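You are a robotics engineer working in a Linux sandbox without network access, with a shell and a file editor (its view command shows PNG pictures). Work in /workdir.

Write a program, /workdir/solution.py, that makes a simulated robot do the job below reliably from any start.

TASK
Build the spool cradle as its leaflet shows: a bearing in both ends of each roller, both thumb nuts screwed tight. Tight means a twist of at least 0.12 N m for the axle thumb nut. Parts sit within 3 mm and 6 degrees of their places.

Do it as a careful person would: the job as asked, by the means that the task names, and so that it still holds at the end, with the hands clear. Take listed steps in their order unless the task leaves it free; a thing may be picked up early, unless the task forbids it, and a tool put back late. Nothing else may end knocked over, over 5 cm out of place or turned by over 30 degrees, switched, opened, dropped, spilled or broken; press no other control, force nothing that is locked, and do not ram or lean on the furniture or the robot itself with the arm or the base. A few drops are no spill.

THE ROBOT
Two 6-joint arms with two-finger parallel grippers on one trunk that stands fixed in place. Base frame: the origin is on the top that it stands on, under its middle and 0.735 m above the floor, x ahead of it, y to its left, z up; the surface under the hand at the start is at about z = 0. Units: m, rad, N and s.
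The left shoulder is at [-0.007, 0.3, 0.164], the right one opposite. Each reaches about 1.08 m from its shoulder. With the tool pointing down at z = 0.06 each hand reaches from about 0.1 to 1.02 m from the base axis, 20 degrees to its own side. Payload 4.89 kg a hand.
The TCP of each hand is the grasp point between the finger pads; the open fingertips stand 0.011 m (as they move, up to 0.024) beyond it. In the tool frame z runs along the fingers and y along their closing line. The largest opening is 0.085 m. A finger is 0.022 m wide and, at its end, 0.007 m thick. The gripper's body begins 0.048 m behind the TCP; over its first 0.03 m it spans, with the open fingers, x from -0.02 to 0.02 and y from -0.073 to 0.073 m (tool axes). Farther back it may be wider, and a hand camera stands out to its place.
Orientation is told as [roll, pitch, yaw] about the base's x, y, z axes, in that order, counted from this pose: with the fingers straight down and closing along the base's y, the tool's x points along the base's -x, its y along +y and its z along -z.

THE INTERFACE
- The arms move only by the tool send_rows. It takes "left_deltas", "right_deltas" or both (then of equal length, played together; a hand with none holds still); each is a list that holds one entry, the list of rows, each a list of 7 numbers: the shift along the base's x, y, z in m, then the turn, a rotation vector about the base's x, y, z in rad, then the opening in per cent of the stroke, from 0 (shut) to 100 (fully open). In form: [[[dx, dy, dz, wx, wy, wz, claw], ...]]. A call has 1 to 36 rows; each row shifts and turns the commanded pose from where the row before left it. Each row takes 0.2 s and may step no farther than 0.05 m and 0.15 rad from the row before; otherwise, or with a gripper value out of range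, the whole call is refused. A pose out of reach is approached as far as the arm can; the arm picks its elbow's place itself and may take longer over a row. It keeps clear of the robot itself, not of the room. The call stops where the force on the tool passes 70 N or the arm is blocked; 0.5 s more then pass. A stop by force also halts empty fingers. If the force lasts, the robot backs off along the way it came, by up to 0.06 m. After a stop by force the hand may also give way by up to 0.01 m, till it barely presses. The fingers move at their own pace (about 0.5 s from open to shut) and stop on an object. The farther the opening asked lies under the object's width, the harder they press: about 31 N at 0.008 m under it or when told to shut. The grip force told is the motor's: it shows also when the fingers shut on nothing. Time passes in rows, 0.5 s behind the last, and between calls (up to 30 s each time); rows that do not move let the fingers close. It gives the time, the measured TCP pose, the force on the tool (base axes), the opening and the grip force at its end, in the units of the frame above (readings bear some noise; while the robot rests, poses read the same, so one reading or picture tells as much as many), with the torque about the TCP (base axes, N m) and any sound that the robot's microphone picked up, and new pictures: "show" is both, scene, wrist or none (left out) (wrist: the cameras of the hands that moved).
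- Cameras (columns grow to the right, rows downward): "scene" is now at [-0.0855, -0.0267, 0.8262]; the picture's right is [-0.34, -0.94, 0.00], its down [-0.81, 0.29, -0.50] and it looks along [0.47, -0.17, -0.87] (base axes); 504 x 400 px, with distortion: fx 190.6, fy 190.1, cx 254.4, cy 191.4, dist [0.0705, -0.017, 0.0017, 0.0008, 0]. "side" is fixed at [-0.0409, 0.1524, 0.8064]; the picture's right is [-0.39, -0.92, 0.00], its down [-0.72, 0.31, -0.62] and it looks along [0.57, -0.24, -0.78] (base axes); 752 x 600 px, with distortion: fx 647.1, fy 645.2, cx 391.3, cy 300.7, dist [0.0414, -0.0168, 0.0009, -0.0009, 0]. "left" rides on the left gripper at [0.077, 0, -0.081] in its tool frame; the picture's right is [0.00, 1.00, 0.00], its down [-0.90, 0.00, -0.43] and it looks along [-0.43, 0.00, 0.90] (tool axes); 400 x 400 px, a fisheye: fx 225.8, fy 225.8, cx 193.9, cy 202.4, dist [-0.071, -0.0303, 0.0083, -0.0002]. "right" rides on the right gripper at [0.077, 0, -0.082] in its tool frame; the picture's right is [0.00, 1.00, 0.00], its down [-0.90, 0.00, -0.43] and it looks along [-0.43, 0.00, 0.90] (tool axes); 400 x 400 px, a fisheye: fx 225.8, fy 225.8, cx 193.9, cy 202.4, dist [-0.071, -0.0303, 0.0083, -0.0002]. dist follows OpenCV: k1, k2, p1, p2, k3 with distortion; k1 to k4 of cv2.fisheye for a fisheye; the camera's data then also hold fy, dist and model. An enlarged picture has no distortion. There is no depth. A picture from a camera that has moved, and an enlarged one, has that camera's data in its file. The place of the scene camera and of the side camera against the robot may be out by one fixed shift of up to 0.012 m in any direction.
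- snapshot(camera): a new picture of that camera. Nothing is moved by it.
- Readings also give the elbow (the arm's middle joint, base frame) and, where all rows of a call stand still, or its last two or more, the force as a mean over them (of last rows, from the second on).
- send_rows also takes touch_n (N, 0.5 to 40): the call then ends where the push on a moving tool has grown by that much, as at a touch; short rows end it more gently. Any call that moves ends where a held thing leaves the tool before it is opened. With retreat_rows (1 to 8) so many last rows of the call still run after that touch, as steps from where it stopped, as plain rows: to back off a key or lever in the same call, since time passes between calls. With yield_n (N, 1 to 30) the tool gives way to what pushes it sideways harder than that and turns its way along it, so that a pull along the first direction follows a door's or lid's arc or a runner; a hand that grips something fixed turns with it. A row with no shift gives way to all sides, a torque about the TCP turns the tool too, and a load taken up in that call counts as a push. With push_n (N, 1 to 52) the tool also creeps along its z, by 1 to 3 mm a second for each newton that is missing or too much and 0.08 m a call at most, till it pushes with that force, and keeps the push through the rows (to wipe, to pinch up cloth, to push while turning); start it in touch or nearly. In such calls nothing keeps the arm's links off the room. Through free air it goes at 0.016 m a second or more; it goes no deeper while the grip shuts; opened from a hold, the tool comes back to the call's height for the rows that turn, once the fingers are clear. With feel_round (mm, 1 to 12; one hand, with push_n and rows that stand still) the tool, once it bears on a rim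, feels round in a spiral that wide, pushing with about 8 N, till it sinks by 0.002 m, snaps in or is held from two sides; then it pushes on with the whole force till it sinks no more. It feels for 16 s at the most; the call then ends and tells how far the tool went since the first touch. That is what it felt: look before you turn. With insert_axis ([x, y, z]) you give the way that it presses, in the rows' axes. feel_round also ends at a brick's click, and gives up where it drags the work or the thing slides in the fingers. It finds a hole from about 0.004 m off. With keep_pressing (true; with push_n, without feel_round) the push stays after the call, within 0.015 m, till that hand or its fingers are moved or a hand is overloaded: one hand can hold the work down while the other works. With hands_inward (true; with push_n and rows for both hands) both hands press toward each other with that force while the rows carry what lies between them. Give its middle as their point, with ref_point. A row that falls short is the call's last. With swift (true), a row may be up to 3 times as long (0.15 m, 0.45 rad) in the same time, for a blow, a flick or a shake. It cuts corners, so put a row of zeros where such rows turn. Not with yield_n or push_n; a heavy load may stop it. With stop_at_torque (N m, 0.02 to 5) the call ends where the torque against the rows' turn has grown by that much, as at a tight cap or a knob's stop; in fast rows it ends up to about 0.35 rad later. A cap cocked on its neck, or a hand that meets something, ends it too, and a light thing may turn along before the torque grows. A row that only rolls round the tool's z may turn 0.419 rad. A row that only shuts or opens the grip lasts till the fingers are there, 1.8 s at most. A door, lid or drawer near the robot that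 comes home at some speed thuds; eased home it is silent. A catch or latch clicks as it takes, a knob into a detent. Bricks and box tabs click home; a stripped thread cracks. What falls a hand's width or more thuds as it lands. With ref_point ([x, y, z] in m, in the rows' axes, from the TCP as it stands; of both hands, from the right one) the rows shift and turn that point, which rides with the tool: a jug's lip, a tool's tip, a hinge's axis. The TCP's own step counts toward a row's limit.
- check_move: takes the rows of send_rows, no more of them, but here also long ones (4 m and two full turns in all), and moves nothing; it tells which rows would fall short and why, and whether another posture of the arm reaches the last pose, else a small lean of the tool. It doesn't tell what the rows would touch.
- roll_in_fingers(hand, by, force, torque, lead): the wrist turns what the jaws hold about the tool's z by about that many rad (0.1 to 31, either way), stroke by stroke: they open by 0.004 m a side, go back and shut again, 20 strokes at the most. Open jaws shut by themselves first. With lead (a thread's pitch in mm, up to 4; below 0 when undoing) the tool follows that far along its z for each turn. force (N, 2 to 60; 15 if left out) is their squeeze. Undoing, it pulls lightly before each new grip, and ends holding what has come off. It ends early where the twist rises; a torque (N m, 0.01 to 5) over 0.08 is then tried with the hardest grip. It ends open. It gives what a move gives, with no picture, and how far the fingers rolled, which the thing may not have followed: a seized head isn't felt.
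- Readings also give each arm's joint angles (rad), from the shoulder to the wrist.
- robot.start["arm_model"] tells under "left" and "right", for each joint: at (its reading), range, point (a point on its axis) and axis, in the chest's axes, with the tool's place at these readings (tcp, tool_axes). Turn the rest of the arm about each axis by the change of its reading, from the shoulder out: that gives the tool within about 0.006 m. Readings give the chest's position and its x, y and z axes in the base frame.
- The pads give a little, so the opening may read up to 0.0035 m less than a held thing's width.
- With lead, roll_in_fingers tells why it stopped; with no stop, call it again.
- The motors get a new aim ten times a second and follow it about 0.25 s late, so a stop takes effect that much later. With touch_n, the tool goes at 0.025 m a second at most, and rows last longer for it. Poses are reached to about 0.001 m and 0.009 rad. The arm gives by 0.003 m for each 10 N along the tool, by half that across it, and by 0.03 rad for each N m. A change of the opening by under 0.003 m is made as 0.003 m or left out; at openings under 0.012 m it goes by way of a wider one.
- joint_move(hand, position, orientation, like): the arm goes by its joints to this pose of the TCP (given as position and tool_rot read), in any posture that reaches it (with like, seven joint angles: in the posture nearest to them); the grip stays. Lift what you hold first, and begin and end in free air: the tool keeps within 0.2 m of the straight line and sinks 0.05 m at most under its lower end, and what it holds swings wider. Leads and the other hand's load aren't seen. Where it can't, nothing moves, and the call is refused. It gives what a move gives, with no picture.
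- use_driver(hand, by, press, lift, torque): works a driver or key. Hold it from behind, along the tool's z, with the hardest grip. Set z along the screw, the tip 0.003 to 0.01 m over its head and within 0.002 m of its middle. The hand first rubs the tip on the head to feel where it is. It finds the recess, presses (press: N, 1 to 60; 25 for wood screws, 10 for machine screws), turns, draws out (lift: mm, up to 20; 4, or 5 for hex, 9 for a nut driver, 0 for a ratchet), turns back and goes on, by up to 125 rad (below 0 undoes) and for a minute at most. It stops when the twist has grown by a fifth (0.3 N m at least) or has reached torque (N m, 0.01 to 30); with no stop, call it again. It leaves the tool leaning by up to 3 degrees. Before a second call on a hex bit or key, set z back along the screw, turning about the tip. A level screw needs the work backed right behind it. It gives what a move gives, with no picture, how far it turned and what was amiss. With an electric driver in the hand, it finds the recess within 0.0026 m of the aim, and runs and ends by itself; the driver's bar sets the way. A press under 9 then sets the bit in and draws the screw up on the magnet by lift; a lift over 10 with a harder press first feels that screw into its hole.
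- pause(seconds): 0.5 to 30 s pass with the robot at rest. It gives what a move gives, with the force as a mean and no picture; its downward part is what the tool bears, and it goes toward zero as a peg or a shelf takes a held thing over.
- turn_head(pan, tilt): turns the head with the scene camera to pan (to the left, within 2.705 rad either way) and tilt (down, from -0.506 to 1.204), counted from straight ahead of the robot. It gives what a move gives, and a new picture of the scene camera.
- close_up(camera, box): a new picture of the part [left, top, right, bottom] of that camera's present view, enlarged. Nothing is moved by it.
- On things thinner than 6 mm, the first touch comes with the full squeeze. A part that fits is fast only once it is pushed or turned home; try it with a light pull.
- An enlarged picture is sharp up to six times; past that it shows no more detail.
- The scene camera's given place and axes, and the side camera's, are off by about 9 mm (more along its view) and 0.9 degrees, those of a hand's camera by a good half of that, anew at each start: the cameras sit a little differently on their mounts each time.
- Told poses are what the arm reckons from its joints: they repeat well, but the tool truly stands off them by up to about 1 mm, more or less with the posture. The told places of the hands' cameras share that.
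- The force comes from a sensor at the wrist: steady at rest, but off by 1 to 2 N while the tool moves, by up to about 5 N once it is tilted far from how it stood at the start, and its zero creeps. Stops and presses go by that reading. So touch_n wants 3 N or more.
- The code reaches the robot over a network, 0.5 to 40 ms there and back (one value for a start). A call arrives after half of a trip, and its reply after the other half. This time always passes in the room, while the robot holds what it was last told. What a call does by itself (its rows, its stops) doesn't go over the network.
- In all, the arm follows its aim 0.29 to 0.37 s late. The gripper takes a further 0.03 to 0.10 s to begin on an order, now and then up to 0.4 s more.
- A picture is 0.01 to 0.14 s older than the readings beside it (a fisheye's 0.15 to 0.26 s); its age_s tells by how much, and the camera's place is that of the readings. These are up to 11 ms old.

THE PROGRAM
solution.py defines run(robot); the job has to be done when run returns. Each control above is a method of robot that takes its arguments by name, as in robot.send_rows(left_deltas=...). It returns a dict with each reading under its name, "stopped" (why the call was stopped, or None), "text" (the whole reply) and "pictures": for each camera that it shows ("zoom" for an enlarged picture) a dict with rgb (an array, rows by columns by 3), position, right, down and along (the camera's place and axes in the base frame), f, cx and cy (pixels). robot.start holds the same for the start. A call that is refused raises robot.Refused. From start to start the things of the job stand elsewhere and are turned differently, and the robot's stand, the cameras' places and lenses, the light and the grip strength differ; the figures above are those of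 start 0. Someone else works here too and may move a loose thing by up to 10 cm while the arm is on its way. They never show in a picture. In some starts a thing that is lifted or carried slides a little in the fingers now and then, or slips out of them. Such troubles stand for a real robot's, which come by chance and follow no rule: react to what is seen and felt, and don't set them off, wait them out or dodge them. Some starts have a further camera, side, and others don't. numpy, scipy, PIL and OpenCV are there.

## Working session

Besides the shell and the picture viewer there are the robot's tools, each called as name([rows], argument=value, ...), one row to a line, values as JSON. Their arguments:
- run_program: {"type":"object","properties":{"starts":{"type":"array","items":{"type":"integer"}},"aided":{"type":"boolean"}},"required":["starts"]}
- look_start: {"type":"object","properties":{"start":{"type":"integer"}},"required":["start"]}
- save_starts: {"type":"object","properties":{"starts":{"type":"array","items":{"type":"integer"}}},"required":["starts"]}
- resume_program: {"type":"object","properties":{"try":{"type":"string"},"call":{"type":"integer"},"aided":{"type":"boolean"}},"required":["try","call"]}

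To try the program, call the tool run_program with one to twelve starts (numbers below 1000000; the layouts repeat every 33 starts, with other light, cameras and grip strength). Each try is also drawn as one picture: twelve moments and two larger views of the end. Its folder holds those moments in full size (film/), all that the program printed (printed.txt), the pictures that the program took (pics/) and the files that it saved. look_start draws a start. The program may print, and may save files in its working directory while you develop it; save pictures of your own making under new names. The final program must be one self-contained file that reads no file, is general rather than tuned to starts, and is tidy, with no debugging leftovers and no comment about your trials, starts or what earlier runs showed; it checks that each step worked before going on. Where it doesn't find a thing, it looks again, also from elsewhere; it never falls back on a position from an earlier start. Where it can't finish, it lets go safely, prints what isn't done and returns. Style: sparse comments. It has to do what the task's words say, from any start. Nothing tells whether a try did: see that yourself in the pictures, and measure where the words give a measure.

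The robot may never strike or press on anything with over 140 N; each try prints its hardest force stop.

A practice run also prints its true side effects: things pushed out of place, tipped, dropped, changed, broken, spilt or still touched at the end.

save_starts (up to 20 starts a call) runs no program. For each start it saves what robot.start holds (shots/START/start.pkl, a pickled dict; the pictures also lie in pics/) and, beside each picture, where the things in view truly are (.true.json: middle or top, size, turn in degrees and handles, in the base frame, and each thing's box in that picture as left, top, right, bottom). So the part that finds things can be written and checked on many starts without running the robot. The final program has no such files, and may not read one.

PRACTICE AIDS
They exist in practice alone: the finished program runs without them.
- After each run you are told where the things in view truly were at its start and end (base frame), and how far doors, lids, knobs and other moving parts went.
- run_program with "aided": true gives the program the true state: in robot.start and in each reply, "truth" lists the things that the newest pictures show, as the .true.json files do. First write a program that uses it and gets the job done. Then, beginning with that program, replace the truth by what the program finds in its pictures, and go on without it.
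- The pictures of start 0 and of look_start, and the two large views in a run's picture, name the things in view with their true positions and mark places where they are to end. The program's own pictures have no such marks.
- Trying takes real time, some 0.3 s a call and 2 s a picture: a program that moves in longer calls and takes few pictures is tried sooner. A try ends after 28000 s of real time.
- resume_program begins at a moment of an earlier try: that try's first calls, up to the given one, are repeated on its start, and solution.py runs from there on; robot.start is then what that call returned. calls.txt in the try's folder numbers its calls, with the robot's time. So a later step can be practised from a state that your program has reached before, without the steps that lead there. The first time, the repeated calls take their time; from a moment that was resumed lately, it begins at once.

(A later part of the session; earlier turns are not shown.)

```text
truly, at the start (base frame, m): cradle frame middle [0.553, -0.172, 0.055], turned -16.0 degrees; sealed roller bearing middle [0.663, 0.024, 0.015], turned -162.0 degrees; sealed roller bearing middle [0.623, 0.011, 0.015], turned -162.0 degrees; sealed roller bearing middle [0.675, -0.016, 0.015], turned -162.0 degrees; sealed roller bearing middle [0.635, -0.029, 0.015], turned -162.0 degrees; flanged roller middle [0.357, -0.182, 0.036], turned 32.0 degrees; axle spacer middle [0.455, -0.158, 0.004], turned 56.0 degrees; brace bar middle [0.692, -0.069, 0.051], turned -162.0 degrees; flanged roller middle [0.247, 0.029, 0.036], turned 4.0 degrees; axle spacer middle [0.461, -0.045, 0.004], turned -91.0 degrees; brace bar middle [0.652, -0.082, 0.051], turned -162.0 degrees; cradle cheek middle [0.528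, -0.025, 0.004], turned 94.0 degrees; axle thumb nut middle [0.353, 0.053, 0.007], turned 125.0 degrees; axle thumb nut middle [0.22, -0.218, 0.007], turned -177.0 degrees; spool cradle leaflet middle [0.517, -0.356, 0.133], turned -174.0 degrees; bearing rack middle [0.658, -0.029, 0.011], turned -162.0 degrees
truly, at the end (base frame, m): cradle frame middle [0.553, -0.172, 0.055], turned -16.0 degrees; sealed roller bearing middle [0.663, 0.024, 0.015], turned -162.0 degrees; sealed roller bearing middle [0.623, 0.011, 0.015], turned -162.0 degrees; sealed roller bearing middle [0.675, -0.016, 0.015], turned -162.0 degrees; sealed roller bearing middle [0.635, -0.029, 0.015], turned -162.0 degrees; flanged roller middle [0.357, -0.182, 0.036], turned 32.0 degrees; axle spacer middle [0.455, -0.158, 0.004], turned 56.0 degrees; brace bar middle [0.692, -0.069, 0.051], turned -162.0 degrees; flanged roller middle [0.247, 0.029, 0.036], turned 4.0 degrees; axle spacer middle [0.461, -0.045, 0.004], turned -91.0 degrees; brace bar middle [0.652, -0.082, 0.051], turned -162.0 degrees; cradle cheek middle [0.528, -0.025, 0.004], turned 94.0 degrees; axle thumb nut middle [0.353, 0.053, 0.007], turned 125.0 degrees; axle thumb nut middle [0.22, -0.218, 0.007], turned -177.0 degrees; bearing rack middle [0.658, -0.029, 0.011], turned -162.0 degrees; bed probe middle [0.876, 0.045, 0.01], turned -180.0 degrees
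right [ 0.6194 -0.4202  0.4202] [-0.243, 0.138, 0.0, 1.234, 1.374, 1.567, -0.243]
frame [ 0.553 -0.172  0.   ] True [-0.0001  0.0001  0.0003] None [0.7, 0.707, 0.0, 1.08, 1.785, 1.569, -0.871] []
spacer [ 0.455 -0.158  0.   ] True [0.0004 0.0005 0.0001] None [0.777, 0.536, 0.0, 1.367, 1.899, 1.567, -0.796] []
spacer [ 0.461 -0.045  0.   ] True [-0.0005  0.0001 -0.0001] None [0.639, 0.342, 0.0, 1.655, 1.995, 1.569, -0.934] []
nut [0.353 0.053 0.   ] True [ 0.0002 -0.0001  0.    ] None [0.606, 0.016, 0.0, 2.053, 2.065, 1.569, -0.965] []
nut [ 0.22  -0.218  0.   ] True [ 0.0045  0.0094 -0.0002] None [1.107, 0.422, 0.0, 1.539, 1.958, 1.569, -0.466] []
roller [0.663 0.024 0.   ] True [0.0002 0.0006 0.0002] None [0.393, 0.585, 0.0, 1.286, 1.868, 1.569, -1.18] []
roller [0.623 0.011 0.   ] True [-0.0001  0.      0.0005] None [0.433, 0.525, 0.0, 1.381, 1.902, 1.569, -1.138] []
roller [ 0.675 -0.016  0.   ] True [0.0001 0.0006 0.0001] None [0.436, 0.665, 0.0, 1.154, 1.815, 1.569, -1.134] []
roller [ 0.635 -0.029  0.   ] True [0.0002 0.     0.0005] None [0.478, 0.606, 0.0, 1.251, 1.854, 1.569, -1.094] []
roller [ 0.357 -0.182  0.   ] True [0.0002 0.0003 0.    ] None [0.909, 0.469, 0.0, 1.47, 1.936, 1.567, -0.661] []
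roller [0.247 0.029 0.   ] True [ 0.0001  0.0004 -0.0001] None [0.808, -0.079, 0.0, 2.142, 2.061, 1.567, -0.764] []
rack [ 0.6573 -0.0288  0.    ] True [-0.0001  0.0004 -0.0001] None [0.463, 0.648, 0.0, 1.183, 1.827, 1.569, -1.108] []

start 5: the program ran to its end; ended at 58 s after 44 calls; force stops 0; side effects: none; picture: runs/009_start5/film.png
truly, at the start (base frame, m): cradle frame middle [0.326, -0.176, 0.055], turned 170.0 degrees; sealed roller bearing middle [0.646, 0.008, 0.015], turned 152.0 degrees; sealed roller bearing middle [0.609, 0.028, 0.015], turned 152.0 degrees; sealed roller bearing middle [0.627, -0.029, 0.015], turned 152.0 degrees; sealed roller bearing middle [0.59, -0.009, 0.015], turned 152.0 degrees; flanged roller middle [0.511, -0.191, 0.036], turned 161.0 degrees; axle spacer middle [0.265, 0.054, 0.004], turned 109.0 degrees; brace bar middle [0.601, -0.078, 0.051], turned 152.0 degrees; flanged roller middle [0.251, -0.094, 0.036], turned 35.0 degrees; axle spacer middle [0.166, 0.035, 0.004], turned -111.0 degrees; brace bar middle [0.563, -0.059, 0.051], turned 152.0 degrees; cradle cheek middle [0.42, -0.005, 0.004], turned 21.0 degrees; axle thumb nut middle [0.247, -0.005, 0.007], turned 15.0 degrees; axle thumb nut middle [0.176, -0.1, 0.007], turned -13.0 degrees; spool cradle leaflet middle [0.427, -0.42, 0.133], turned 164.0 degrees; bearing rack middle [0.605, -0.025, 0.011], turned 152.0 degrees
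truly, at the end (base frame, m): cradle frame middle [0.326, -0.176, 0.055], turned 170.0 degrees; sealed roller bearing middle [0.646, 0.008, 0.015], turned 152.0 degrees; sealed roller bearing middle [0.609, 0.028, 0.015], turned 152.0 degrees; sealed roller bearing middle [0.627, -0.029, 0.015], turned 152.0 degrees; sealed roller bearing middle [0.59, -0.009, 0.015], turned 152.0 degrees; flanged roller middle [0.511, -0.191, 0.036], turned 161.0 degrees; axle spacer middle [0.265, 0.054, 0.004], turned 109.0 degrees; brace bar middle [0.601, -0.078, 0.051], turned 152.0 degrees; flanged roller middle [0.251, -0.094, 0.036], turned 35.0 degrees; axle spacer middle [0.166, 0.035, 0.004], turned -111.0 degrees; brace bar middle [0.563, -0.059, 0.051], turned 152.0 degrees; cradle cheek middle [0.42, -0.005, 0.004], turned 21.0 degrees; axle thumb nut middle [0.247, -0.005, 0.007], turned 15.0 degrees; axle thumb nut middle [0.176, -0.1, 0.007], turned -13.0 degrees; bearing rack middle [0.605, -0.025, 0.011], turned 152.0 degrees; bed probe middle [0.826, -0.005, 0.01], turned -180.0 degrees
right [ 0.6197 -0.4201  0.4199] [-0.243, 0.138, 0.0, 1.236, 1.375, 1.571, -0.243]
frame [ 0.326 -0.176  0.   ] True [ 0.0002  0.0002 -0.0004] None [0.944, 0.428, 0.0, 1.534, 1.962, 1.571, -0.628] []
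spacer [0.265 0.054 0.   ] True [-0.0001 -0.0002 -0.0005] None [0.737, -0.113, 0.0, 2.175, 2.063, 1.571, -0.836] []
spacer [0.166 0.035 0.   ] True [ 0.0001  0.     -0.    ] None [0.96, -0.169, 0.0, 2.22, 2.051, 1.571, -0.611] []
nut [ 0.247 -0.005  0.   ] True [ 0.0001 -0.0002 -0.0008] None [0.864, 0.002, 0.0, 2.068, 2.07, 1.571, -0.707] []
nut [ 0.176 -0.1    0.   ] True [-0.0004 -0.0002  0.0002] None [1.098, 0.161, 0.0, 1.89, 2.053, 1.571, -0.473] []
roller [0.646 0.008 0.   ] True [ 0.0001  0.0007 -0.0005] None [0.424, 0.572, 0.0, 1.309, 1.881, 1.571, -1.148] []
roller [0.609 0.028 0.   ] True [ 0.0002 -0.0002 -0.0003] None [0.421, 0.476, 0.0, 1.459, 1.937, 1.571, -1.152] []
roller [ 0.627 -0.029  0.   ] True [ 0.0002 -0.0002 -0.0003] None [0.483, 0.59, 0.0, 1.281, 1.871, 1.571, -1.087] []
roller [ 0.59  -0.009  0.   ] True [ 0.0001  0.0001 -0.0002] None [0.482, 0.492, 0.0, 1.435, 1.927, 1.571, -1.089] []
roller [ 0.511 -0.191  0.   ] True [-0.0004 -0.0003  0.0001] None [0.759, 0.679, 0.0, 1.133, 1.812, 1.571, -0.813] []
roller [ 0.251 -0.094  0.   ] True [-0.0003  0.0004 -0.0005] None [0.969, 0.195, 0.0, 1.85, 2.047, 1.571, -0.602] []
rack [ 0.605 -0.025  0.   ] True [ 0.0003  0.     -0.0003] None [0.492, 0.543, 0.0, 1.356, 1.899, 1.571, -1.079] []

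start 6: the program ran to its end; ended at 56 s after 44 calls; force stops 0; side effects: none; picture: runs/009_start6/film.png
truly, at the start (base frame, m): cradle frame middle [0.449, -0.193, 0.055], turned -101.0 degrees; sealed roller bearing middle [0.634, -0.094, 0.015], turned -167.0 degrees; sealed roller bearing middle [0.593, -0.103, 0.015], turned -167.0 degrees; sealed roller bearing middle [0.643, -0.135, 0.015], turned -167.0 degrees; sealed roller bearing middle [0.602, -0.144, 0.015], turned -167.0 degrees; flanged roller middle [0.233, -0.193, 0.036], turned -120.0 degrees; axle spacer middle [0.531, -0.217, 0.004], turned 3.0 degrees; brace bar middle [0.656, -0.189, 0.051], turned -167.0 degrees; flanged roller middle [0.172, -0.04, 0.036], turned -86.0 degrees; axle spacer middle [0.357, -0.085, 0.004], turned 80.0 degrees; brace bar middle [0.615, -0.199, 0.051], turned -167.0 degrees; cradle cheek middle [0.454, -0.04, 0.004], turned -140.0 degrees; axle thumb nut middle [0.253, 0.01, 0.007], turned 109.0 degrees; axle thumb nut middle [0.439, 0.071, 0.007], turned -126.0 degrees; spool cradle leaflet middle [0.545, -0.411, 0.133], turned -179.0 degrees; bearing rack middle [0.624, -0.146, 0.011], turned -167.0 degrees
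truly, at the end (base frame, m): cradle frame middle [0.449, -0.193, 0.055], turned -101.0 degrees; sealed roller bearing middle [0.634, -0.094, 0.015], turned -167.0 degrees; sealed roller bearing middle [0.593, -0.103, 0.015], turned -167.0 degrees; sealed roller bearing middle [0.643, -0.135, 0.015], turned -167.0 degrees; sealed roller bearing middle [0.602, -0.144, 0.015], turned -167.0 degrees; flanged roller middle [0.233, -0.193, 0.036], turned -120.0 degrees; axle spacer middle [0.531, -0.217, 0.004], turned 3.0 degrees; brace bar middle [0.656, -0.189, 0.051], turned -167.0 degrees; flanged roller middle [0.172, -0.04, 0.036], turned -86.0 degrees; axle spacer middle [0.357, -0.085, 0.004], turned 80.0 degrees; brace bar middle [0.615, -0.199, 0.051], turned -167.0 degrees; cradle cheek middle [0.454, -0.04, 0.004], turned -140.0 degrees; axle thumb nut middle [0.253, 0.01, 0.007], turned 109.0 degrees; axle thumb nut middle [0.439, 0.071, 0.007], turned -126.0 degrees; bearing rack middle [0.624, -0.146, 0.011], turned -167.0 degrees; round blower middle [0.849, -0.149, 0.008], turned -172.0 degrees
right [ 0.6202 -0.42    0.4204] [-0.241, 0.143, 0.0, 1.227, 1.367, 1.573, -0.243]
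frame [ 0.449 -0.193  0.   ] True [ 0.0001 -0.0005 -0.0001] None [0.82, 0.599, 0.0, 1.265, 1.861, 1.571, -0.749] []
spacer [ 0.531 -0.217  0.   ] True [-0.0003  0.0003  0.0002] None [0.764, 0.766, 0.0, 0.977, 1.742, 1.571, -0.805] []
spacer [ 0.357 -0.085  0.   ] True [-0.0003 -0.     -0.0001] None [0.81, 0.281, 0.0, 1.738, 2.016, 1.571, -0.759] []
nut [0.253 0.01  0.   ] True [-0.0001 -0.0002  0.0001] None [0.831, -0.026, 0.0, 2.093, 2.065, 1.571, -0.737] []
nut [0.439 0.071 0.   ] True [-0.0001 -0.0001 -0.0001] None [0.482, 0.122, 0.0, 1.936, 2.056, 1.573, -1.087] []
roller [ 0.634 -0.094  0.   ] True [-0.0005 -0.0003  0.0002] None [0.557, 0.709, 0.0, 1.08, 1.785, 1.573, -1.012] []
roller [ 0.593 -0.103  0.   ] True [0.0001 0.0005 0.0003] None [0.595, 0.648, 0.0, 1.183, 1.827, 1.571, -0.974] []
roller [ 0.643 -0.135  0.   ] True [-0.0004 -0.0002  0.0003] None [0.593, 0.805, 0.0, 0.909, 1.712, 1.573, -0.976] []
roller [ 0.602 -0.144  0.   ] True [ 0.0002  0.0003 -0.    ] None [0.634, 0.74, 0.0, 1.025, 1.761, 1.571, -0.935] []
roller [ 0.233 -0.193  0.   ] True [0.0002 0.0005 0.0004] None [1.082, 0.393, 0.0, 1.583, 1.972, 1.571, -0.485] []
roller [ 0.172 -0.04   0.   ] True [-0.0003  0.0003 -0.0002] None [1.045, 0.023, 0.0, 2.044, 2.065, 1.571, -0.524] []
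rack [ 0.6243 -0.146   0.    ] True [-0.0006  0.0001 -0.0001] None [0.62, 0.789, 0.0, 0.941, 1.726, 1.573, -0.949] []

start 7: the program ran to its end; ended at 56 s after 44 calls; force stops 0; side effects: none; picture: runs/009_start7/film.png
truly, at the start (base frame, m): cradle frame middle [0.421, -0.166, 0.055], turned 46.0 degrees; sealed roller bearing middle [0.655, 0.014, 0.015], turned -176.0 degrees; sealed roller bearing middle [0.613, 0.012, 0.015], turned -176.0 degrees; sealed roller bearing middle [0.658, -0.027, 0.015], turned -176.0 degrees; sealed roller bearing middle [0.616, -0.03, 0.015], turned -176.0 degrees; flanged roller middle [0.177, -0.176, 0.036], turned 151.0 degrees; axle spacer middle [0.274, -0.028, 0.004], turned -130.0 degrees; brace bar middle [0.662, -0.083, 0.051], turned -176.0 degrees; flanged roller middle [0.496, -0.054, 0.036], turned -115.0 degrees; axle spacer middle [0.341, 0.001, 0.004], turned 114.0 degrees; brace bar middle [0.62, -0.086, 0.051], turned -176.0 degrees; cradle cheek middle [0.504, 0.021, 0.004], turned -3.0 degrees; axle thumb nut middle [0.241, -0.164, 0.007], turned -163.0 degrees; axle thumb nut middle [0.345, -0.044, 0.007], turned -28.0 degrees; spool cradle leaflet middle [0.392, -0.406, 0.133], turned 163.0 degrees; bearing rack middle [0.637, -0.036, 0.011], turned -176.0 degrees
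truly, at the end (base frame, m): cradle frame middle [0.421, -0.166, 0.055], turned 46.0 degrees; sealed roller bearing middle [0.655, 0.014, 0.015], turned -176.0 degrees; sealed roller bearing middle [0.613, 0.012, 0.015], turned -176.0 degrees; sealed roller bearing middle [0.658, -0.027, 0.015], turned -176.0 degrees; sealed roller bearing middle [0.616, -0.03, 0.015], turned -176.0 degrees; flanged roller middle [0.177, -0.176, 0.036], turned 151.0 degrees; axle spacer middle [0.274, -0.028, 0.004], turned -130.0 degrees; brace bar middle [0.662, -0.083, 0.051], turned -176.0 degrees; flanged roller middle [0.496, -0.054, 0.036], turned -115.0 degrees; axle spacer middle [0.341, 0.001, 0.004], turned 114.0 degrees; brace bar middle [0.62, -0.086, 0.051], turned -176.0 degrees; cradle cheek middle [0.504, 0.021, 0.004], turned -3.0 degrees; axle thumb nut middle [0.241, -0.164, 0.007], turned -163.0 degrees; axle thumb nut middle [0.345, -0.044, 0.007], turned -28.0 degrees; bearing rack middle [0.637, -0.036, 0.011], turned -176.0 degrees; bed probe middle [0.826, -0.005, 0.01], turned -180.0 degrees
right [ 0.6201 -0.4199  0.42  ] [-0.241, 0.14, 0.0, 1.234, 1.374, 1.571, -0.243]
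frame [ 0.421 -0.166  0.   ] True [-0.0001 -0.      0.0003] None [0.824, 0.506, 0.0, 1.414, 1.923, 1.573, -0.749] []
spacer [ 0.274 -0.028  0.   ] True [0.0001 0.0003 0.0001] None [0.852, 0.077, 0.0, 1.99, 2.07, 1.573, -0.719] []
spacer [0.341 0.001 0.   ] True [ 0.0002  0.     -0.0004] None [0.712, 0.094, 0.0, 1.969, 2.068, 1.573, -0.86] []
nut [ 0.241 -0.164  0.   ] True [-0.     -0.0001  0.0006] None [1.051, 0.335, 0.0, 1.665, 2.002, 1.573, -0.522] []
nut [ 0.345 -0.044  0.   ] True [-0.0003  0.0005 -0.0002] None [0.771, 0.187, 0.0, 1.862, 2.053, 1.573, -0.799] []
roller [0.655 0.014 0.   ] True [-0.0002 -0.0001  0.0003] None [0.412, 0.581, 0.0, 1.293, 1.876, 1.569, -1.161] []
roller [0.613 0.012 0.   ] True [ 0.0003  0.0005 -0.0001] None [0.438, 0.504, 0.0, 1.417, 1.923, 1.569, -1.134] []
roller [ 0.658 -0.027  0.   ] True [-0.0003  0.0002 -0.0004] None [0.461, 0.644, 0.0, 1.192, 1.838, 1.569, -1.11] []
roller [ 0.616 -0.03   0.   ] True [-0.0002  0.0002  0.0002] None [0.492, 0.567, 0.0, 1.314, 1.885, 1.569, -1.08] []
roller [ 0.177 -0.176  0.   ] True [ 0.0005 -0.0002  0.0005] None [1.154, 0.326, 0.0, 1.676, 2.004, 1.571, -0.417] []
roller [ 0.496 -0.054  0.   ] True [-0.0002 -0.0002 -0.0002] None [0.618, 0.408, 0.0, 1.562, 1.972, 1.571, -0.955] []
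rack [ 0.6375 -0.0354  0.    ] True [0.0003 0.0003 0.0002] None [0.483, 0.618, 0.0, 1.234, 1.854, 1.569, -1.087] []

start 8: the program ran to its end; ended at 59 s after 44 calls; force stops 0; side effects: none; picture: runs/009_start8/film.png
truly, at the start (base frame, m): cradle frame middle [0.499, -0.093, 0.055], turned 105.0 degrees; sealed roller bearing middle [0.7, -0.062, 0.015], turned 147.0 degrees; sealed roller bearing middle [0.665, -0.039, 0.015], turned 147.0 degrees; sealed roller bearing middle [0.677, -0.097, 0.015], turned 147.0 degrees; sealed roller bearing middle [0.642, -0.074, 0.015], turned 147.0 degrees; flanged roller middle [0.241, -0.126, 0.036], turned -41.0 degrees; axle spacer middle [0.56, 0.055, 0.004], turned 169.0 degrees; brace bar middle [0.647, -0.144, 0.051], turned 147.0 degrees; flanged roller middle [0.207, 0.002, 0.036], turned -98.0 degrees; axle spacer middle [0.483, 0.073, 0.004], turned 143.0 degrees; brace bar middle [0.612, -0.121, 0.051], turned 147.0 degrees; cradle cheek middle [0.37, -0.033, 0.004], turned -104.0 degrees; axle thumb nut middle [0.232, -0.201, 0.007], turned -105.0 degrees; axle thumb nut middle [0.342, 0.106, 0.007], turned -172.0 degrees; spool cradle leaflet middle [0.535, -0.357, 0.133], turned -168.0 degrees; bearing rack middle [0.656, -0.091, 0.011], turned 147.0 degrees
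truly, at the end (base frame, m): cradle frame middle [0.499, -0.093, 0.055], turned 105.0 degrees; sealed roller bearing middle [0.7, -0.062, 0.015], turned 147.0 degrees; sealed roller bearing middle [0.665, -0.039, 0.015], turned 147.0 degrees; sealed roller bearing middle [0.677, -0.097, 0.015], turned 147.0 degrees; sealed roller bearing middle [0.642, -0.074, 0.015], turned 147.0 degrees; flanged roller middle [0.241, -0.126, 0.036], turned -41.0 degrees; axle spacer middle [0.56, 0.055, 0.004], turned 169.0 degrees; brace bar middle [0.647, -0.144, 0.051], turned 147.0 degrees; flanged roller middle [0.207, 0.002, 0.036], turned -98.0 degrees; axle spacer middle [0.483, 0.073, 0.004], turned 143.0 degrees; brace bar middle [0.612, -0.121, 0.051], turned 147.0 degrees; cradle cheek middle [0.37, -0.033, 0.004], turned -104.0 degrees; axle thumb nut middle [0.232, -0.201, 0.007], turned -105.0 degrees; axle thumb nut middle [0.342, 0.106, 0.007], turned -172.0 degrees; bearing rack middle [0.656, -0.091, 0.011], turned 147.0 degrees; round blower middle [0.849, -0.099, 0.008], turned -172.0 degrees
right [ 0.6197 -0.4199  0.4201] [-0.243, 0.14, 0.0, 1.232, 1.372, 1.567, -0.243]
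frame [ 0.499 -0.093  0.   ] True [ 0.0001 -0.     -0.0004] None [0.663, 0.478, 0.0, 1.457, 1.934, 1.571, -0.906] []
spacer [0.56  0.055 0.   ] True [-0.0002 -0.0001 -0.    ] None [0.414, 0.353, 0.0, 1.641, 1.993, 1.573, -1.155] []
spacer [0.483 0.073 0.   ] True [-0.0001 -0.0003 -0.0004] None [0.44, 0.194, 0.0, 1.852, 2.046, 1.573, -1.129] []
nut [ 0.232 -0.201  0.   ] True [-0.0004  0.0006 -0.0002] None [1.091, 0.408, 0.0, 1.562, 1.969, 1.571, -0.476] []
nut [0.342 0.106 0.   ] True [-0.0002 -0.0004 -0.0002] None [0.517, -0.106, 0.0, 2.168, 2.061, 1.573, -1.052] []
roller [ 0.7   -0.062  0.   ] True [-0.0004  0.0001 -0.0006] None [0.478, 0.792, 0.0, 0.935, 1.726, 1.573, -1.091] []
roller [ 0.665 -0.039  0.   ] True [ 0.0001  0.0001 -0.0005] None [0.471, 0.679, 0.0, 1.133, 1.81, 1.573, -1.098] []
roller [ 0.677 -0.097  0.   ] True [-0.0004 -0.0005 -0.0001] None [0.531, 0.805, 0.0, 0.913, 1.716, 1.571, -1.037] []
roller [ 0.642 -0.074  0.   ] True [-0.0001  0.     -0.0004] None [0.527, 0.689, 0.0, 1.115, 1.803, 1.573, -1.042] []
roller [ 0.241 -0.126  0.   ] True [-0.      0.0002 -0.0001] None [1.016, 0.257, 0.0, 1.772, 2.028, 1.571, -0.553] []
roller [0.207 0.002 0.   ] True [-0.0003  0.0002 -0.    ] None [0.925, -0.054, 0.0, 2.119, 2.065, 1.571, -0.642] []
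rack [ 0.6561 -0.0912  0.    ] True [-0.0002  0.0001 -0.0004] None [0.538, 0.747, 0.0, 1.012, 1.759, 1.573, -1.031] []

start 9: the program ran to its end; ended at 58 s after 44 calls; force stops 0; side effects: none; picture: runs/009_start9/film.png
truly, at the start (base frame, m): cradle frame middle [0.4, -0.108, 0.055], turned 1.0 degrees; sealed roller bearing middle [0.604, -0.02, 0.015], turned -159.0 degrees; sealed roller bearing middle [0.564, -0.035, 0.015], turned -159.0 degrees; sealed roller bearing middle [0.619, -0.059, 0.015], turned -159.0 degrees; sealed roller bearing middle [0.58, -0.074, 0.015], turned -159.0 degrees; flanged roller middle [0.316, -0.237, 0.036], turned 76.0 degrees; axle spacer middle [0.473, -0.031, 0.004], turned -78.0 degrees; brace bar middle [0.639, -0.111, 0.051], turned -159.0 degrees; flanged roller middle [0.188, -0.23, 0.036], turned -79.0 degrees; axle spacer middle [0.168, 0.04, 0.004], turned 3.0 degrees; brace bar middle [0.6, -0.126, 0.051], turned -159.0 degrees; cradle cheek middle [0.359, 0.004, 0.004], turned -178.0 degrees; axle thumb nut middle [0.492, -0.213, 0.007], turned 44.0 degrees; axle thumb nut middle [0.251, -0.066, 0.007], turned -126.0 degrees; spool cradle leaflet middle [0.501, -0.397, 0.133], turned 178.0 degrees; square fan middle [0.85, -0.245, 0.005], turned 175.0 degrees
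truly, at the end (base frame, m): cradle frame middle [0.4, -0.108, 0.055], turned 1.0 degrees; sealed roller bearing middle [0.604, -0.02, 0.015], turned -159.0 degrees; sealed roller bearing middle [0.564, -0.035, 0.015], turned -159.0 degrees; sealed roller bearing middle [0.619, -0.059, 0.015], turned -159.0 degrees; sealed roller bearing middle [0.58, -0.074, 0.015], turned -159.0 degrees; flanged roller middle [0.316, -0.237, 0.036], turned 76.0 degrees; axle spacer middle [0.473, -0.031, 0.004], turned -78.0 degrees; brace bar middle [0.639, -0.111, 0.051], turned -159.0 degrees; flanged roller middle [0.188, -0.23, 0.036], turned -79.0 degrees; axle spacer middle [0.168, 0.04, 0.004], turned 3.0 degrees; brace bar middle [0.6, -0.126, 0.051], turned -159.0 degrees; cradle cheek middle [0.359, 0.004, 0.004], turned -178.0 degrees; axle thumb nut middle [0.492, -0.213, 0.007], turned 44.0 degrees; axle thumb nut middle [0.251, -0.066, 0.007], turned -126.0 degrees; bearing rack middle [0.602, -0.073, 0.011], turned -159.0 degrees; bed probe middle [0.826, -0.005, 0.01], turned -180.0 degrees
right [ 0.6197 -0.42    0.4199] [-0.241, 0.138, 0.0, 1.236, 1.377, 1.571, -0.241]
frame [ 0.4   -0.108  0.   ] True [ 0.0001 -0.0004  0.0001] None [0.782, 0.374, 0.0, 1.613, 1.984, 1.567, -0.785] []
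spacer [ 0.473 -0.031  0.   ] True [-0.     -0.0001 -0.0003] None [0.607, 0.337, 0.0, 1.663, 2.0, 1.567, -0.96] []
spacer [0.168 0.04  0.   ] True [-0.     -0.0004  0.    ] None [0.946, -0.182, 0.0, 2.229, 2.047, 1.567, -0.623] []
nut [ 0.492 -0.213  0.   ] True [-0.0006  0.0005 -0.0004] None [0.798, 0.695, 0.0, 1.105, 1.799, 1.573, -0.771] []
nut [ 0.251 -0.066  0.   ] True [-0.0003 -0.0003  0.0002] None [0.937, 0.138, 0.0, 1.918, 2.056, 1.573, -0.63] []
roller [ 0.604 -0.02   0.   ] True [0.0001 0.0002 0.    ] None [0.489, 0.532, 0.0, 1.37, 1.904, 1.573, -1.08] []
roller [ 0.564 -0.035  0.   ] True [-0.0001 -0.0003 -0.0003] None [0.538, 0.487, 0.0, 1.445, 1.932, 1.573, -1.031] []
roller [ 0.619 -0.059  0.   ] True [0.     0.0001 0.    ] None [0.525, 0.62, 0.0, 1.23, 1.852, 1.573, -1.042] []
roller [ 0.58  -0.074  0.   ] True [ 0.     -0.0003  0.    ] None [0.572, 0.574, 0.0, 1.304, 1.88, 1.573, -0.997] []
roller [ 0.316 -0.237  0.   ] True [-0.0001 -0.      0.0004] None [1.009, 0.546, 0.0, 1.349, 1.894, 1.573, -0.56] []
roller [ 0.188 -0.23   0.   ] True [ 0.0557 -0.0031  0.    ] None [1.098, 0.485, 0.0, 1.445, 1.93, 1.573, -0.471] []
rack [ 0.6017 -0.0727  0.    ] True [0.0008 0.0002 0.0003] None [0.553, 0.611, 0.0, 1.243, 1.855, 1.573, -1.014] []

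start 10: the program ran to its end; ended at 58 s after 44 calls; force stops 0; side effects: none; picture: runs/009_start10/film.png
truly, at the start (base frame, m): cradle frame middle [0.379, -0.089, 0.055], turned 0.0 degrees; sealed roller bearing middle [0.629, -0.074, 0.015], turned -166.0 degrees; sealed roller bearing middle [0.588, -0.085, 0.015], turned -166.0 degrees; sealed roller bearing middle [0.639, -0.115, 0.015], turned -166.0 degrees; sealed roller bearing middle [0.599, -0.125, 0.015], turned -166.0 degrees; flanged roller middle [0.418, -0.187, 0.036], turned 93.0 degrees; axle spacer middle [0.598, -0.007, 0.004], turned 141.0 degrees; brace bar middle [0.653, -0.169, 0.051], turned -166.0 degrees; flanged roller middle [0.184, -0.068, 0.036], turned 27.0 degrees; axle spacer middle [0.254, -0.036, 0.004], turned 34.0 degrees; brace bar middle [0.612, -0.18, 0.051], turned -166.0 degrees; cradle cheek middle [0.407, -0.006, 0.004], turned -178.0 degrees; axle thumb nut middle [0.301, -0.156, 0.007], turned -158.0 degrees; axle thumb nut middle [0.307, 0.05, 0.007], turned -92.0 degrees; spool cradle leaflet middle [0.458, -0.419, 0.133], turned -176.0 degrees; bearing rack middle [0.621, -0.127, 0.011], turned -166.0 degrees
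truly, at the end (base frame, m): cradle frame middle [0.379, -0.089, 0.055], turned 0.0 degrees; sealed roller bearing middle [0.629, -0.074, 0.015], turned -166.0 degrees; sealed roller bearing middle [0.588, -0.085, 0.015], turned -166.0 degrees; sealed roller bearing middle [0.639, -0.115, 0.015], turned -166.0 degrees; sealed roller bearing middle [0.599, -0.125, 0.015], turned -166.0 degrees; flanged roller middle [0.418, -0.187, 0.036], turned 93.0 degrees; axle spacer middle [0.598, -0.007, 0.004], turned 141.0 degrees; brace bar middle [0.653, -0.169, 0.051], turned -166.0 degrees; flanged roller middle [0.184, -0.068, 0.036], turned 27.0 degrees; axle spacer middle [0.254, -0.036, 0.004], turned 34.0 degrees; brace bar middle [0.612, -0.18, 0.051], turned -166.0 degrees; cradle cheek middle [0.407, -0.006, 0.004], turned -178.0 degrees; axle thumb nut middle [0.301, -0.156, 0.007], turned -158.0 degrees; axle thumb nut middle [0.307, 0.05, 0.007], turned -92.0 degrees; bearing rack middle [0.621, -0.127, 0.011], turned -166.0 degrees; round blower middle [0.849, -0.149, 0.008], turned -172.0 degrees
right [ 0.6199 -0.4208  0.42  ] [-0.243, 0.14, 0.0, 1.232, 1.372, 1.569, -0.243]
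frame [ 0.379 -0.089  0.   ] True [ 0.0001 -0.0001 -0.    ] None [0.787, 0.312, 0.0, 1.696, 2.009, 1.574, -0.778] []
spacer [ 0.598 -0.007  0.   ] True [0.0002 0.0004 0.0002] None [0.475, 0.504, 0.0, 1.415, 1.92, 1.574, -1.091] []
spacer [ 0.254 -0.036  0.   ] True [-0.0002  0.0004  0.0001] None [0.897, 0.075, 0.0, 1.99, 2.063, 1.574, -0.668] []
nut [ 0.301 -0.156  0.   ] True [-0.0004  0.0003 -0.0003] None [0.96, 0.365, 0.0, 1.625, 1.988, 1.574, -0.607] []
nut [0.307 0.05  0.   ] True [-0.0001  0.     -0.    ] None [0.679, -0.047, 0.0, 2.115, 2.066, 1.574, -0.887] []
roller [ 0.629 -0.074  0.   ] True [-0.0001  0.     -0.    ] None [0.538, 0.663, 0.0, 1.157, 1.82, 1.574, -1.028] []
roller [ 0.588 -0.085  0.   ] True [-0.0003 -0.0002 -0.    ] None [0.579, 0.606, 0.0, 1.251, 1.859, 1.574, -0.986] []
roller [ 0.639 -0.115  0.   ] True [-0.0003  0.0003 -0.0002] None [0.576, 0.754, 0.0, 1.0, 1.756, 1.574, -0.99] []
roller [ 0.599 -0.125  0.   ] True [-0.0001  0.0001 -0.0001] None [0.616, 0.696, 0.0, 1.101, 1.798, 1.574, -0.949] []
roller [ 0.418 -0.187  0.   ] True [-0.0002  0.0001  0.0004] None [0.848, 0.545, 0.0, 1.351, 1.895, 1.574, -0.717] []
roller [ 0.184 -0.068  0.   ] True [-0.0002 -0.     -0.0002] None [1.054, 0.094, 0.0, 1.969, 2.061, 1.574, -0.511] []
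rack [ 0.6205 -0.1267  0.    ] True [-0.0003  0.0006 -0.0003] None [0.602, 0.74, 0.0, 1.026, 1.766, 1.574, -0.963] []

start 11: the program ran to its end; ended at 61 s after 44 calls; force stops 0; side effects: none; picture: runs/009_start11/film.png
truly, at the start (base frame, m): cradle frame middle [0.386, -0.152, 0.055], turned 54.0 degrees; sealed roller bearing middle [0.688, -0.136, 0.015], turned 164.0 degrees; sealed roller bearing middle [0.648, -0.124, 0.015], turned 164.0 degrees; sealed roller bearing middle [0.677, -0.176, 0.015], turned 164.0 degrees; sealed roller bearing middle [0.636, -0.165, 0.015], turned 164.0 degrees; flanged roller middle [0.266, 0.05, 0.036], turned -143.0 degrees; axle spacer middle [0.265, -0.038, 0.004], turned 92.0 degrees; brace bar middle [0.661, -0.23, 0.051], turned 164.0 degrees; flanged roller middle [0.238, -0.168, 0.036], turned -113.0 degrees; axle spacer middle [0.246, -0.112, 0.004], turned 46.0 degrees; brace bar middle [0.621, -0.218, 0.051], turned 164.0 degrees; cradle cheek middle [0.385, 0.045, 0.004], turned 11.0 degrees; axle thumb nut middle [0.518, -0.154, 0.007], turned -97.0 degrees; axle thumb nut middle [0.161, -0.04, 0.007], turned -51.0 degrees; bearing rack middle [0.654, -0.177, 0.011], turned 164.0 degrees; square fan middle [0.85, -0.245, 0.005], turned 175.0 degrees
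truly, at the end (base frame, m): cradle frame middle [0.386, -0.152, 0.055], turned 54.0 degrees; sealed roller bearing middle [0.688, -0.136, 0.015], turned 164.0 degrees; sealed roller bearing middle [0.648, -0.124, 0.015], turned 164.0 degrees; sealed roller bearing middle [0.677, -0.176, 0.015], turned 164.0 degrees; sealed roller bearing middle [0.636, -0.165, 0.015], turned 164.0 degrees; flanged roller middle [0.266, 0.05, 0.036], turned -143.0 degrees; axle spacer middle [0.265, -0.038, 0.004], turned 92.0 degrees; brace bar middle [0.661, -0.23, 0.051], turned 164.0 degrees; flanged roller middle [0.238, -0.168, 0.036], turned -113.0 degrees; axle spacer middle [0.246, -0.112, 0.004], turned 46.0 degrees; brace bar middle [0.621, -0.218, 0.051], turned 164.0 degrees; cradle cheek middle [0.385, 0.045, 0.004], turned 11.0 degrees; axle thumb nut middle [0.518, -0.154, 0.007], turned -97.0 degrees; axle thumb nut middle [0.161, -0.04, 0.007], turned -51.0 degrees; bearing rack middle [0.654, -0.177, 0.011], turned 164.0 degrees; round blower middle [0.849, -0.149, 0.008], turned -172.0 degrees
right [ 0.621  -0.4194  0.4196] [-0.239, 0.141, 0.0, 1.232, 1.375, 1.571, -0.241]
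frame [ 0.386 -0.152  0.   ] True [0.0002 0.     0.0003] None [0.846, 0.44, 0.0, 1.515, 1.957, 1.567, -0.726] []
spacer [ 0.265 -0.038  0.   ] True [-0.0003 -0.0002 -0.0004] None [0.878, 0.089, 0.0, 1.976, 2.066, 1.567, -0.695] []
spacer [ 0.246 -0.112  0.   ] True [-0.0004  0.0003 -0.    ] None [0.993, 0.229, 0.0, 1.808, 2.04, 1.567, -0.579] []
nut [ 0.518 -0.154  0.   ] True [-0.0001 -0.0003  0.0001] None [0.712, 0.614, 0.0, 1.239, 1.855, 1.567, -0.86] []
nut [ 0.161 -0.04   0.   ] True [-0.0002 -0.0001 -0.0005] None [1.065, 0.016, 0.0, 2.054, 2.073, 1.567, -0.508] []
roller [ 0.688 -0.136  0.   ] True [-0.0002  0.0002  0.0001] None [0.564, 0.913, 0.0, 0.716, 1.628, 1.566, -1.009] []
roller [ 0.648 -0.124  0.   ] True [-0.     -0.0005 -0.0001] None [0.578, 0.792, 0.0, 0.934, 1.726, 1.566, -0.995] []
roller [ 0.677 -0.176  0.   ] True [-0.0001  0.0002  0.0005] None [0.609, 0.988, 0.0, 0.572, 1.56, 1.567, -0.962] []
roller [ 0.636 -0.165  0.   ] True [-0.0003 -0.0002  0.0002] None [0.628, 0.852, 0.0, 0.827, 1.679, 1.567, -0.944] []
roller [0.266 0.05  0.   ] True [-0.0001 -0.0005 -0.0005] None [0.74, -0.103, 0.0, 2.168, 2.065, 1.567, -0.833] []
roller [ 0.238 -0.168  0.   ] True [-0.0006 -0.0002 -0.    ] None [1.056, 0.34, 0.0, 1.658, 2.002, 1.567, -0.517] []
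rack [ 0.6546 -0.1768  0.    ] True [-0.0007  0.     -0.0004] None [0.627, 0.925, 0.0, 0.693, 1.618, 1.567, -0.946] []

start 33: the program ran to its end; ended at 58 s after 44 calls; force stops 0; side effects: none; picture: runs/009_start33/film.png
truly, at the start (base frame, m): cradle frame middle [0.33, -0.197, 0.055], turned 162.0 degrees; sealed roller bearing middle [0.678, -0.029, 0.015], turned 169.0 degrees; sealed roller bearing middle [0.637, -0.021, 0.015], turned 169.0 degrees; sealed roller bearing middle [0.67, -0.07, 0.015], turned 169.0 degrees; sealed roller bearing middle [0.629, -0.062, 0.015], turned 169.0 degrees; flanged roller middle [0.272, -0.082, 0.036], turned -114.0 degrees; axle spacer middle [0.483, -0.078, 0.004], turned 151.0 degrees; brace bar middle [0.659, -0.125, 0.051], turned 169.0 degrees; flanged roller middle [0.544, -0.19, 0.036], turned 123.0 degrees; axle spacer middle [0.187, -0.104, 0.004], turned 37.0 degrees; brace bar middle [0.618, -0.117, 0.051], turned 169.0 degrees; cradle cheek middle [0.339, 0.022, 0.004], turned -13.0 degrees; axle thumb nut middle [0.517, 0.023, 0.007], turned -107.0 degrees; axle thumb nut middle [0.255, -0.28, 0.007], turned 3.0 degrees; spool cradle leaflet middle [0.546, -0.414, 0.133], turned -170.0 degrees; bearing rack middle [0.648, -0.073, 0.011], turned 169.0 degrees
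truly, at the end (base frame, m): cradle frame middle [0.33, -0.197, 0.055], turned 162.0 degrees; sealed roller bearing middle [0.678, -0.029, 0.015], turned 169.0 degrees; sealed roller bearing middle [0.637, -0.021, 0.015], turned 169.0 degrees; sealed roller bearing middle [0.67, -0.07, 0.015], turned 169.0 degrees; sealed roller bearing middle [0.629, -0.062, 0.015], turned 169.0 degrees; flanged roller middle [0.272, -0.082, 0.036], turned -114.0 degrees; axle spacer middle [0.483, -0.078, 0.004], turned 151.0 degrees; brace bar middle [0.659, -0.125, 0.051], turned 169.0 degrees; flanged roller middle [0.544, -0.19, 0.036], turned 123.0 degrees; axle spacer middle [0.187, -0.104, 0.004], turned 37.0 degrees; brace bar middle [0.618, -0.117, 0.051], turned 169.0 degrees; cradle cheek middle [0.339, 0.022, 0.004], turned -13.0 degrees; axle thumb nut middle [0.517, 0.023, 0.007], turned -107.0 degrees; axle thumb nut middle [0.255, -0.28, 0.007], turned 3.0 degrees; bearing rack middle [0.648, -0.073, 0.011], turned 169.0 degrees; bed probe middle [0.826, -0.005, 0.01], turned -180.0 degrees
right [ 0.6205 -0.4201  0.4197] [-0.243, 0.141, 0.0, 1.232, 1.374, 1.571, -0.243]
frame [ 0.33  -0.197  0.   ] True [-0.0002  0.      0.0001] None [0.958, 0.475, 0.0, 1.463, 1.936, 1.571, -0.609] []
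spacer [ 0.483 -0.078  0.   ] True [-0.0001  0.      0.0003] None [0.66, 0.428, 0.0, 1.531, 1.958, 1.571, -0.908] []
spacer [ 0.187 -0.104  0.   ] True [-0.0001  0.0005 -0.0002] None [1.082, 0.175, 0.0, 1.874, 2.049, 1.569, -0.485] []
nut [0.517 0.023 0.   ] True [ 0.0003 -0.0001  0.    ] None [0.492, 0.323, 0.0, 1.681, 2.004, 1.571, -1.075] []
nut [ 0.255 -0.28   0.   ] True [-0.0005  0.0001  0.    ] None [1.114, 0.597, 0.0, 1.267, 1.864, 1.569, -0.454] []
roller [ 0.678 -0.029  0.   ] True [-0.0001 -0.     -0.0002] None [0.452, 0.689, 0.0, 1.112, 1.801, 1.571, -1.115] []
roller [ 0.637 -0.021  0.   ] True [-0.0001 -0.0003  0.0002] None [0.468, 0.597, 0.0, 1.267, 1.864, 1.571, -1.1] []
roller [ 0.67 -0.07  0.  ] True [-0.     -0.0003 -0.0004] None [0.504, 0.74, 0.0, 1.026, 1.766, 1.571, -1.063] []
roller [ 0.629 -0.062  0.   ] True [-0.0004 -0.0005  0.0004] None [0.522, 0.644, 0.0, 1.189, 1.833, 1.571, -1.045] []
roller [ 0.272 -0.082  0.   ] True [-0.0001  0.0002  0.0002] None [0.922, 0.188, 0.0, 1.857, 2.046, 1.571, -0.646] []
roller [ 0.544 -0.19   0.   ] True [-0.0002  0.0001 -0.0001] None [0.728, 0.73, 0.0, 1.045, 1.773, 1.571, -0.84] []
rack [ 0.6481 -0.0727  0.    ] True [-0. -0.  0.] None [0.522, 0.698, 0.0, 1.096, 1.794, 1.571, -1.045] []
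```

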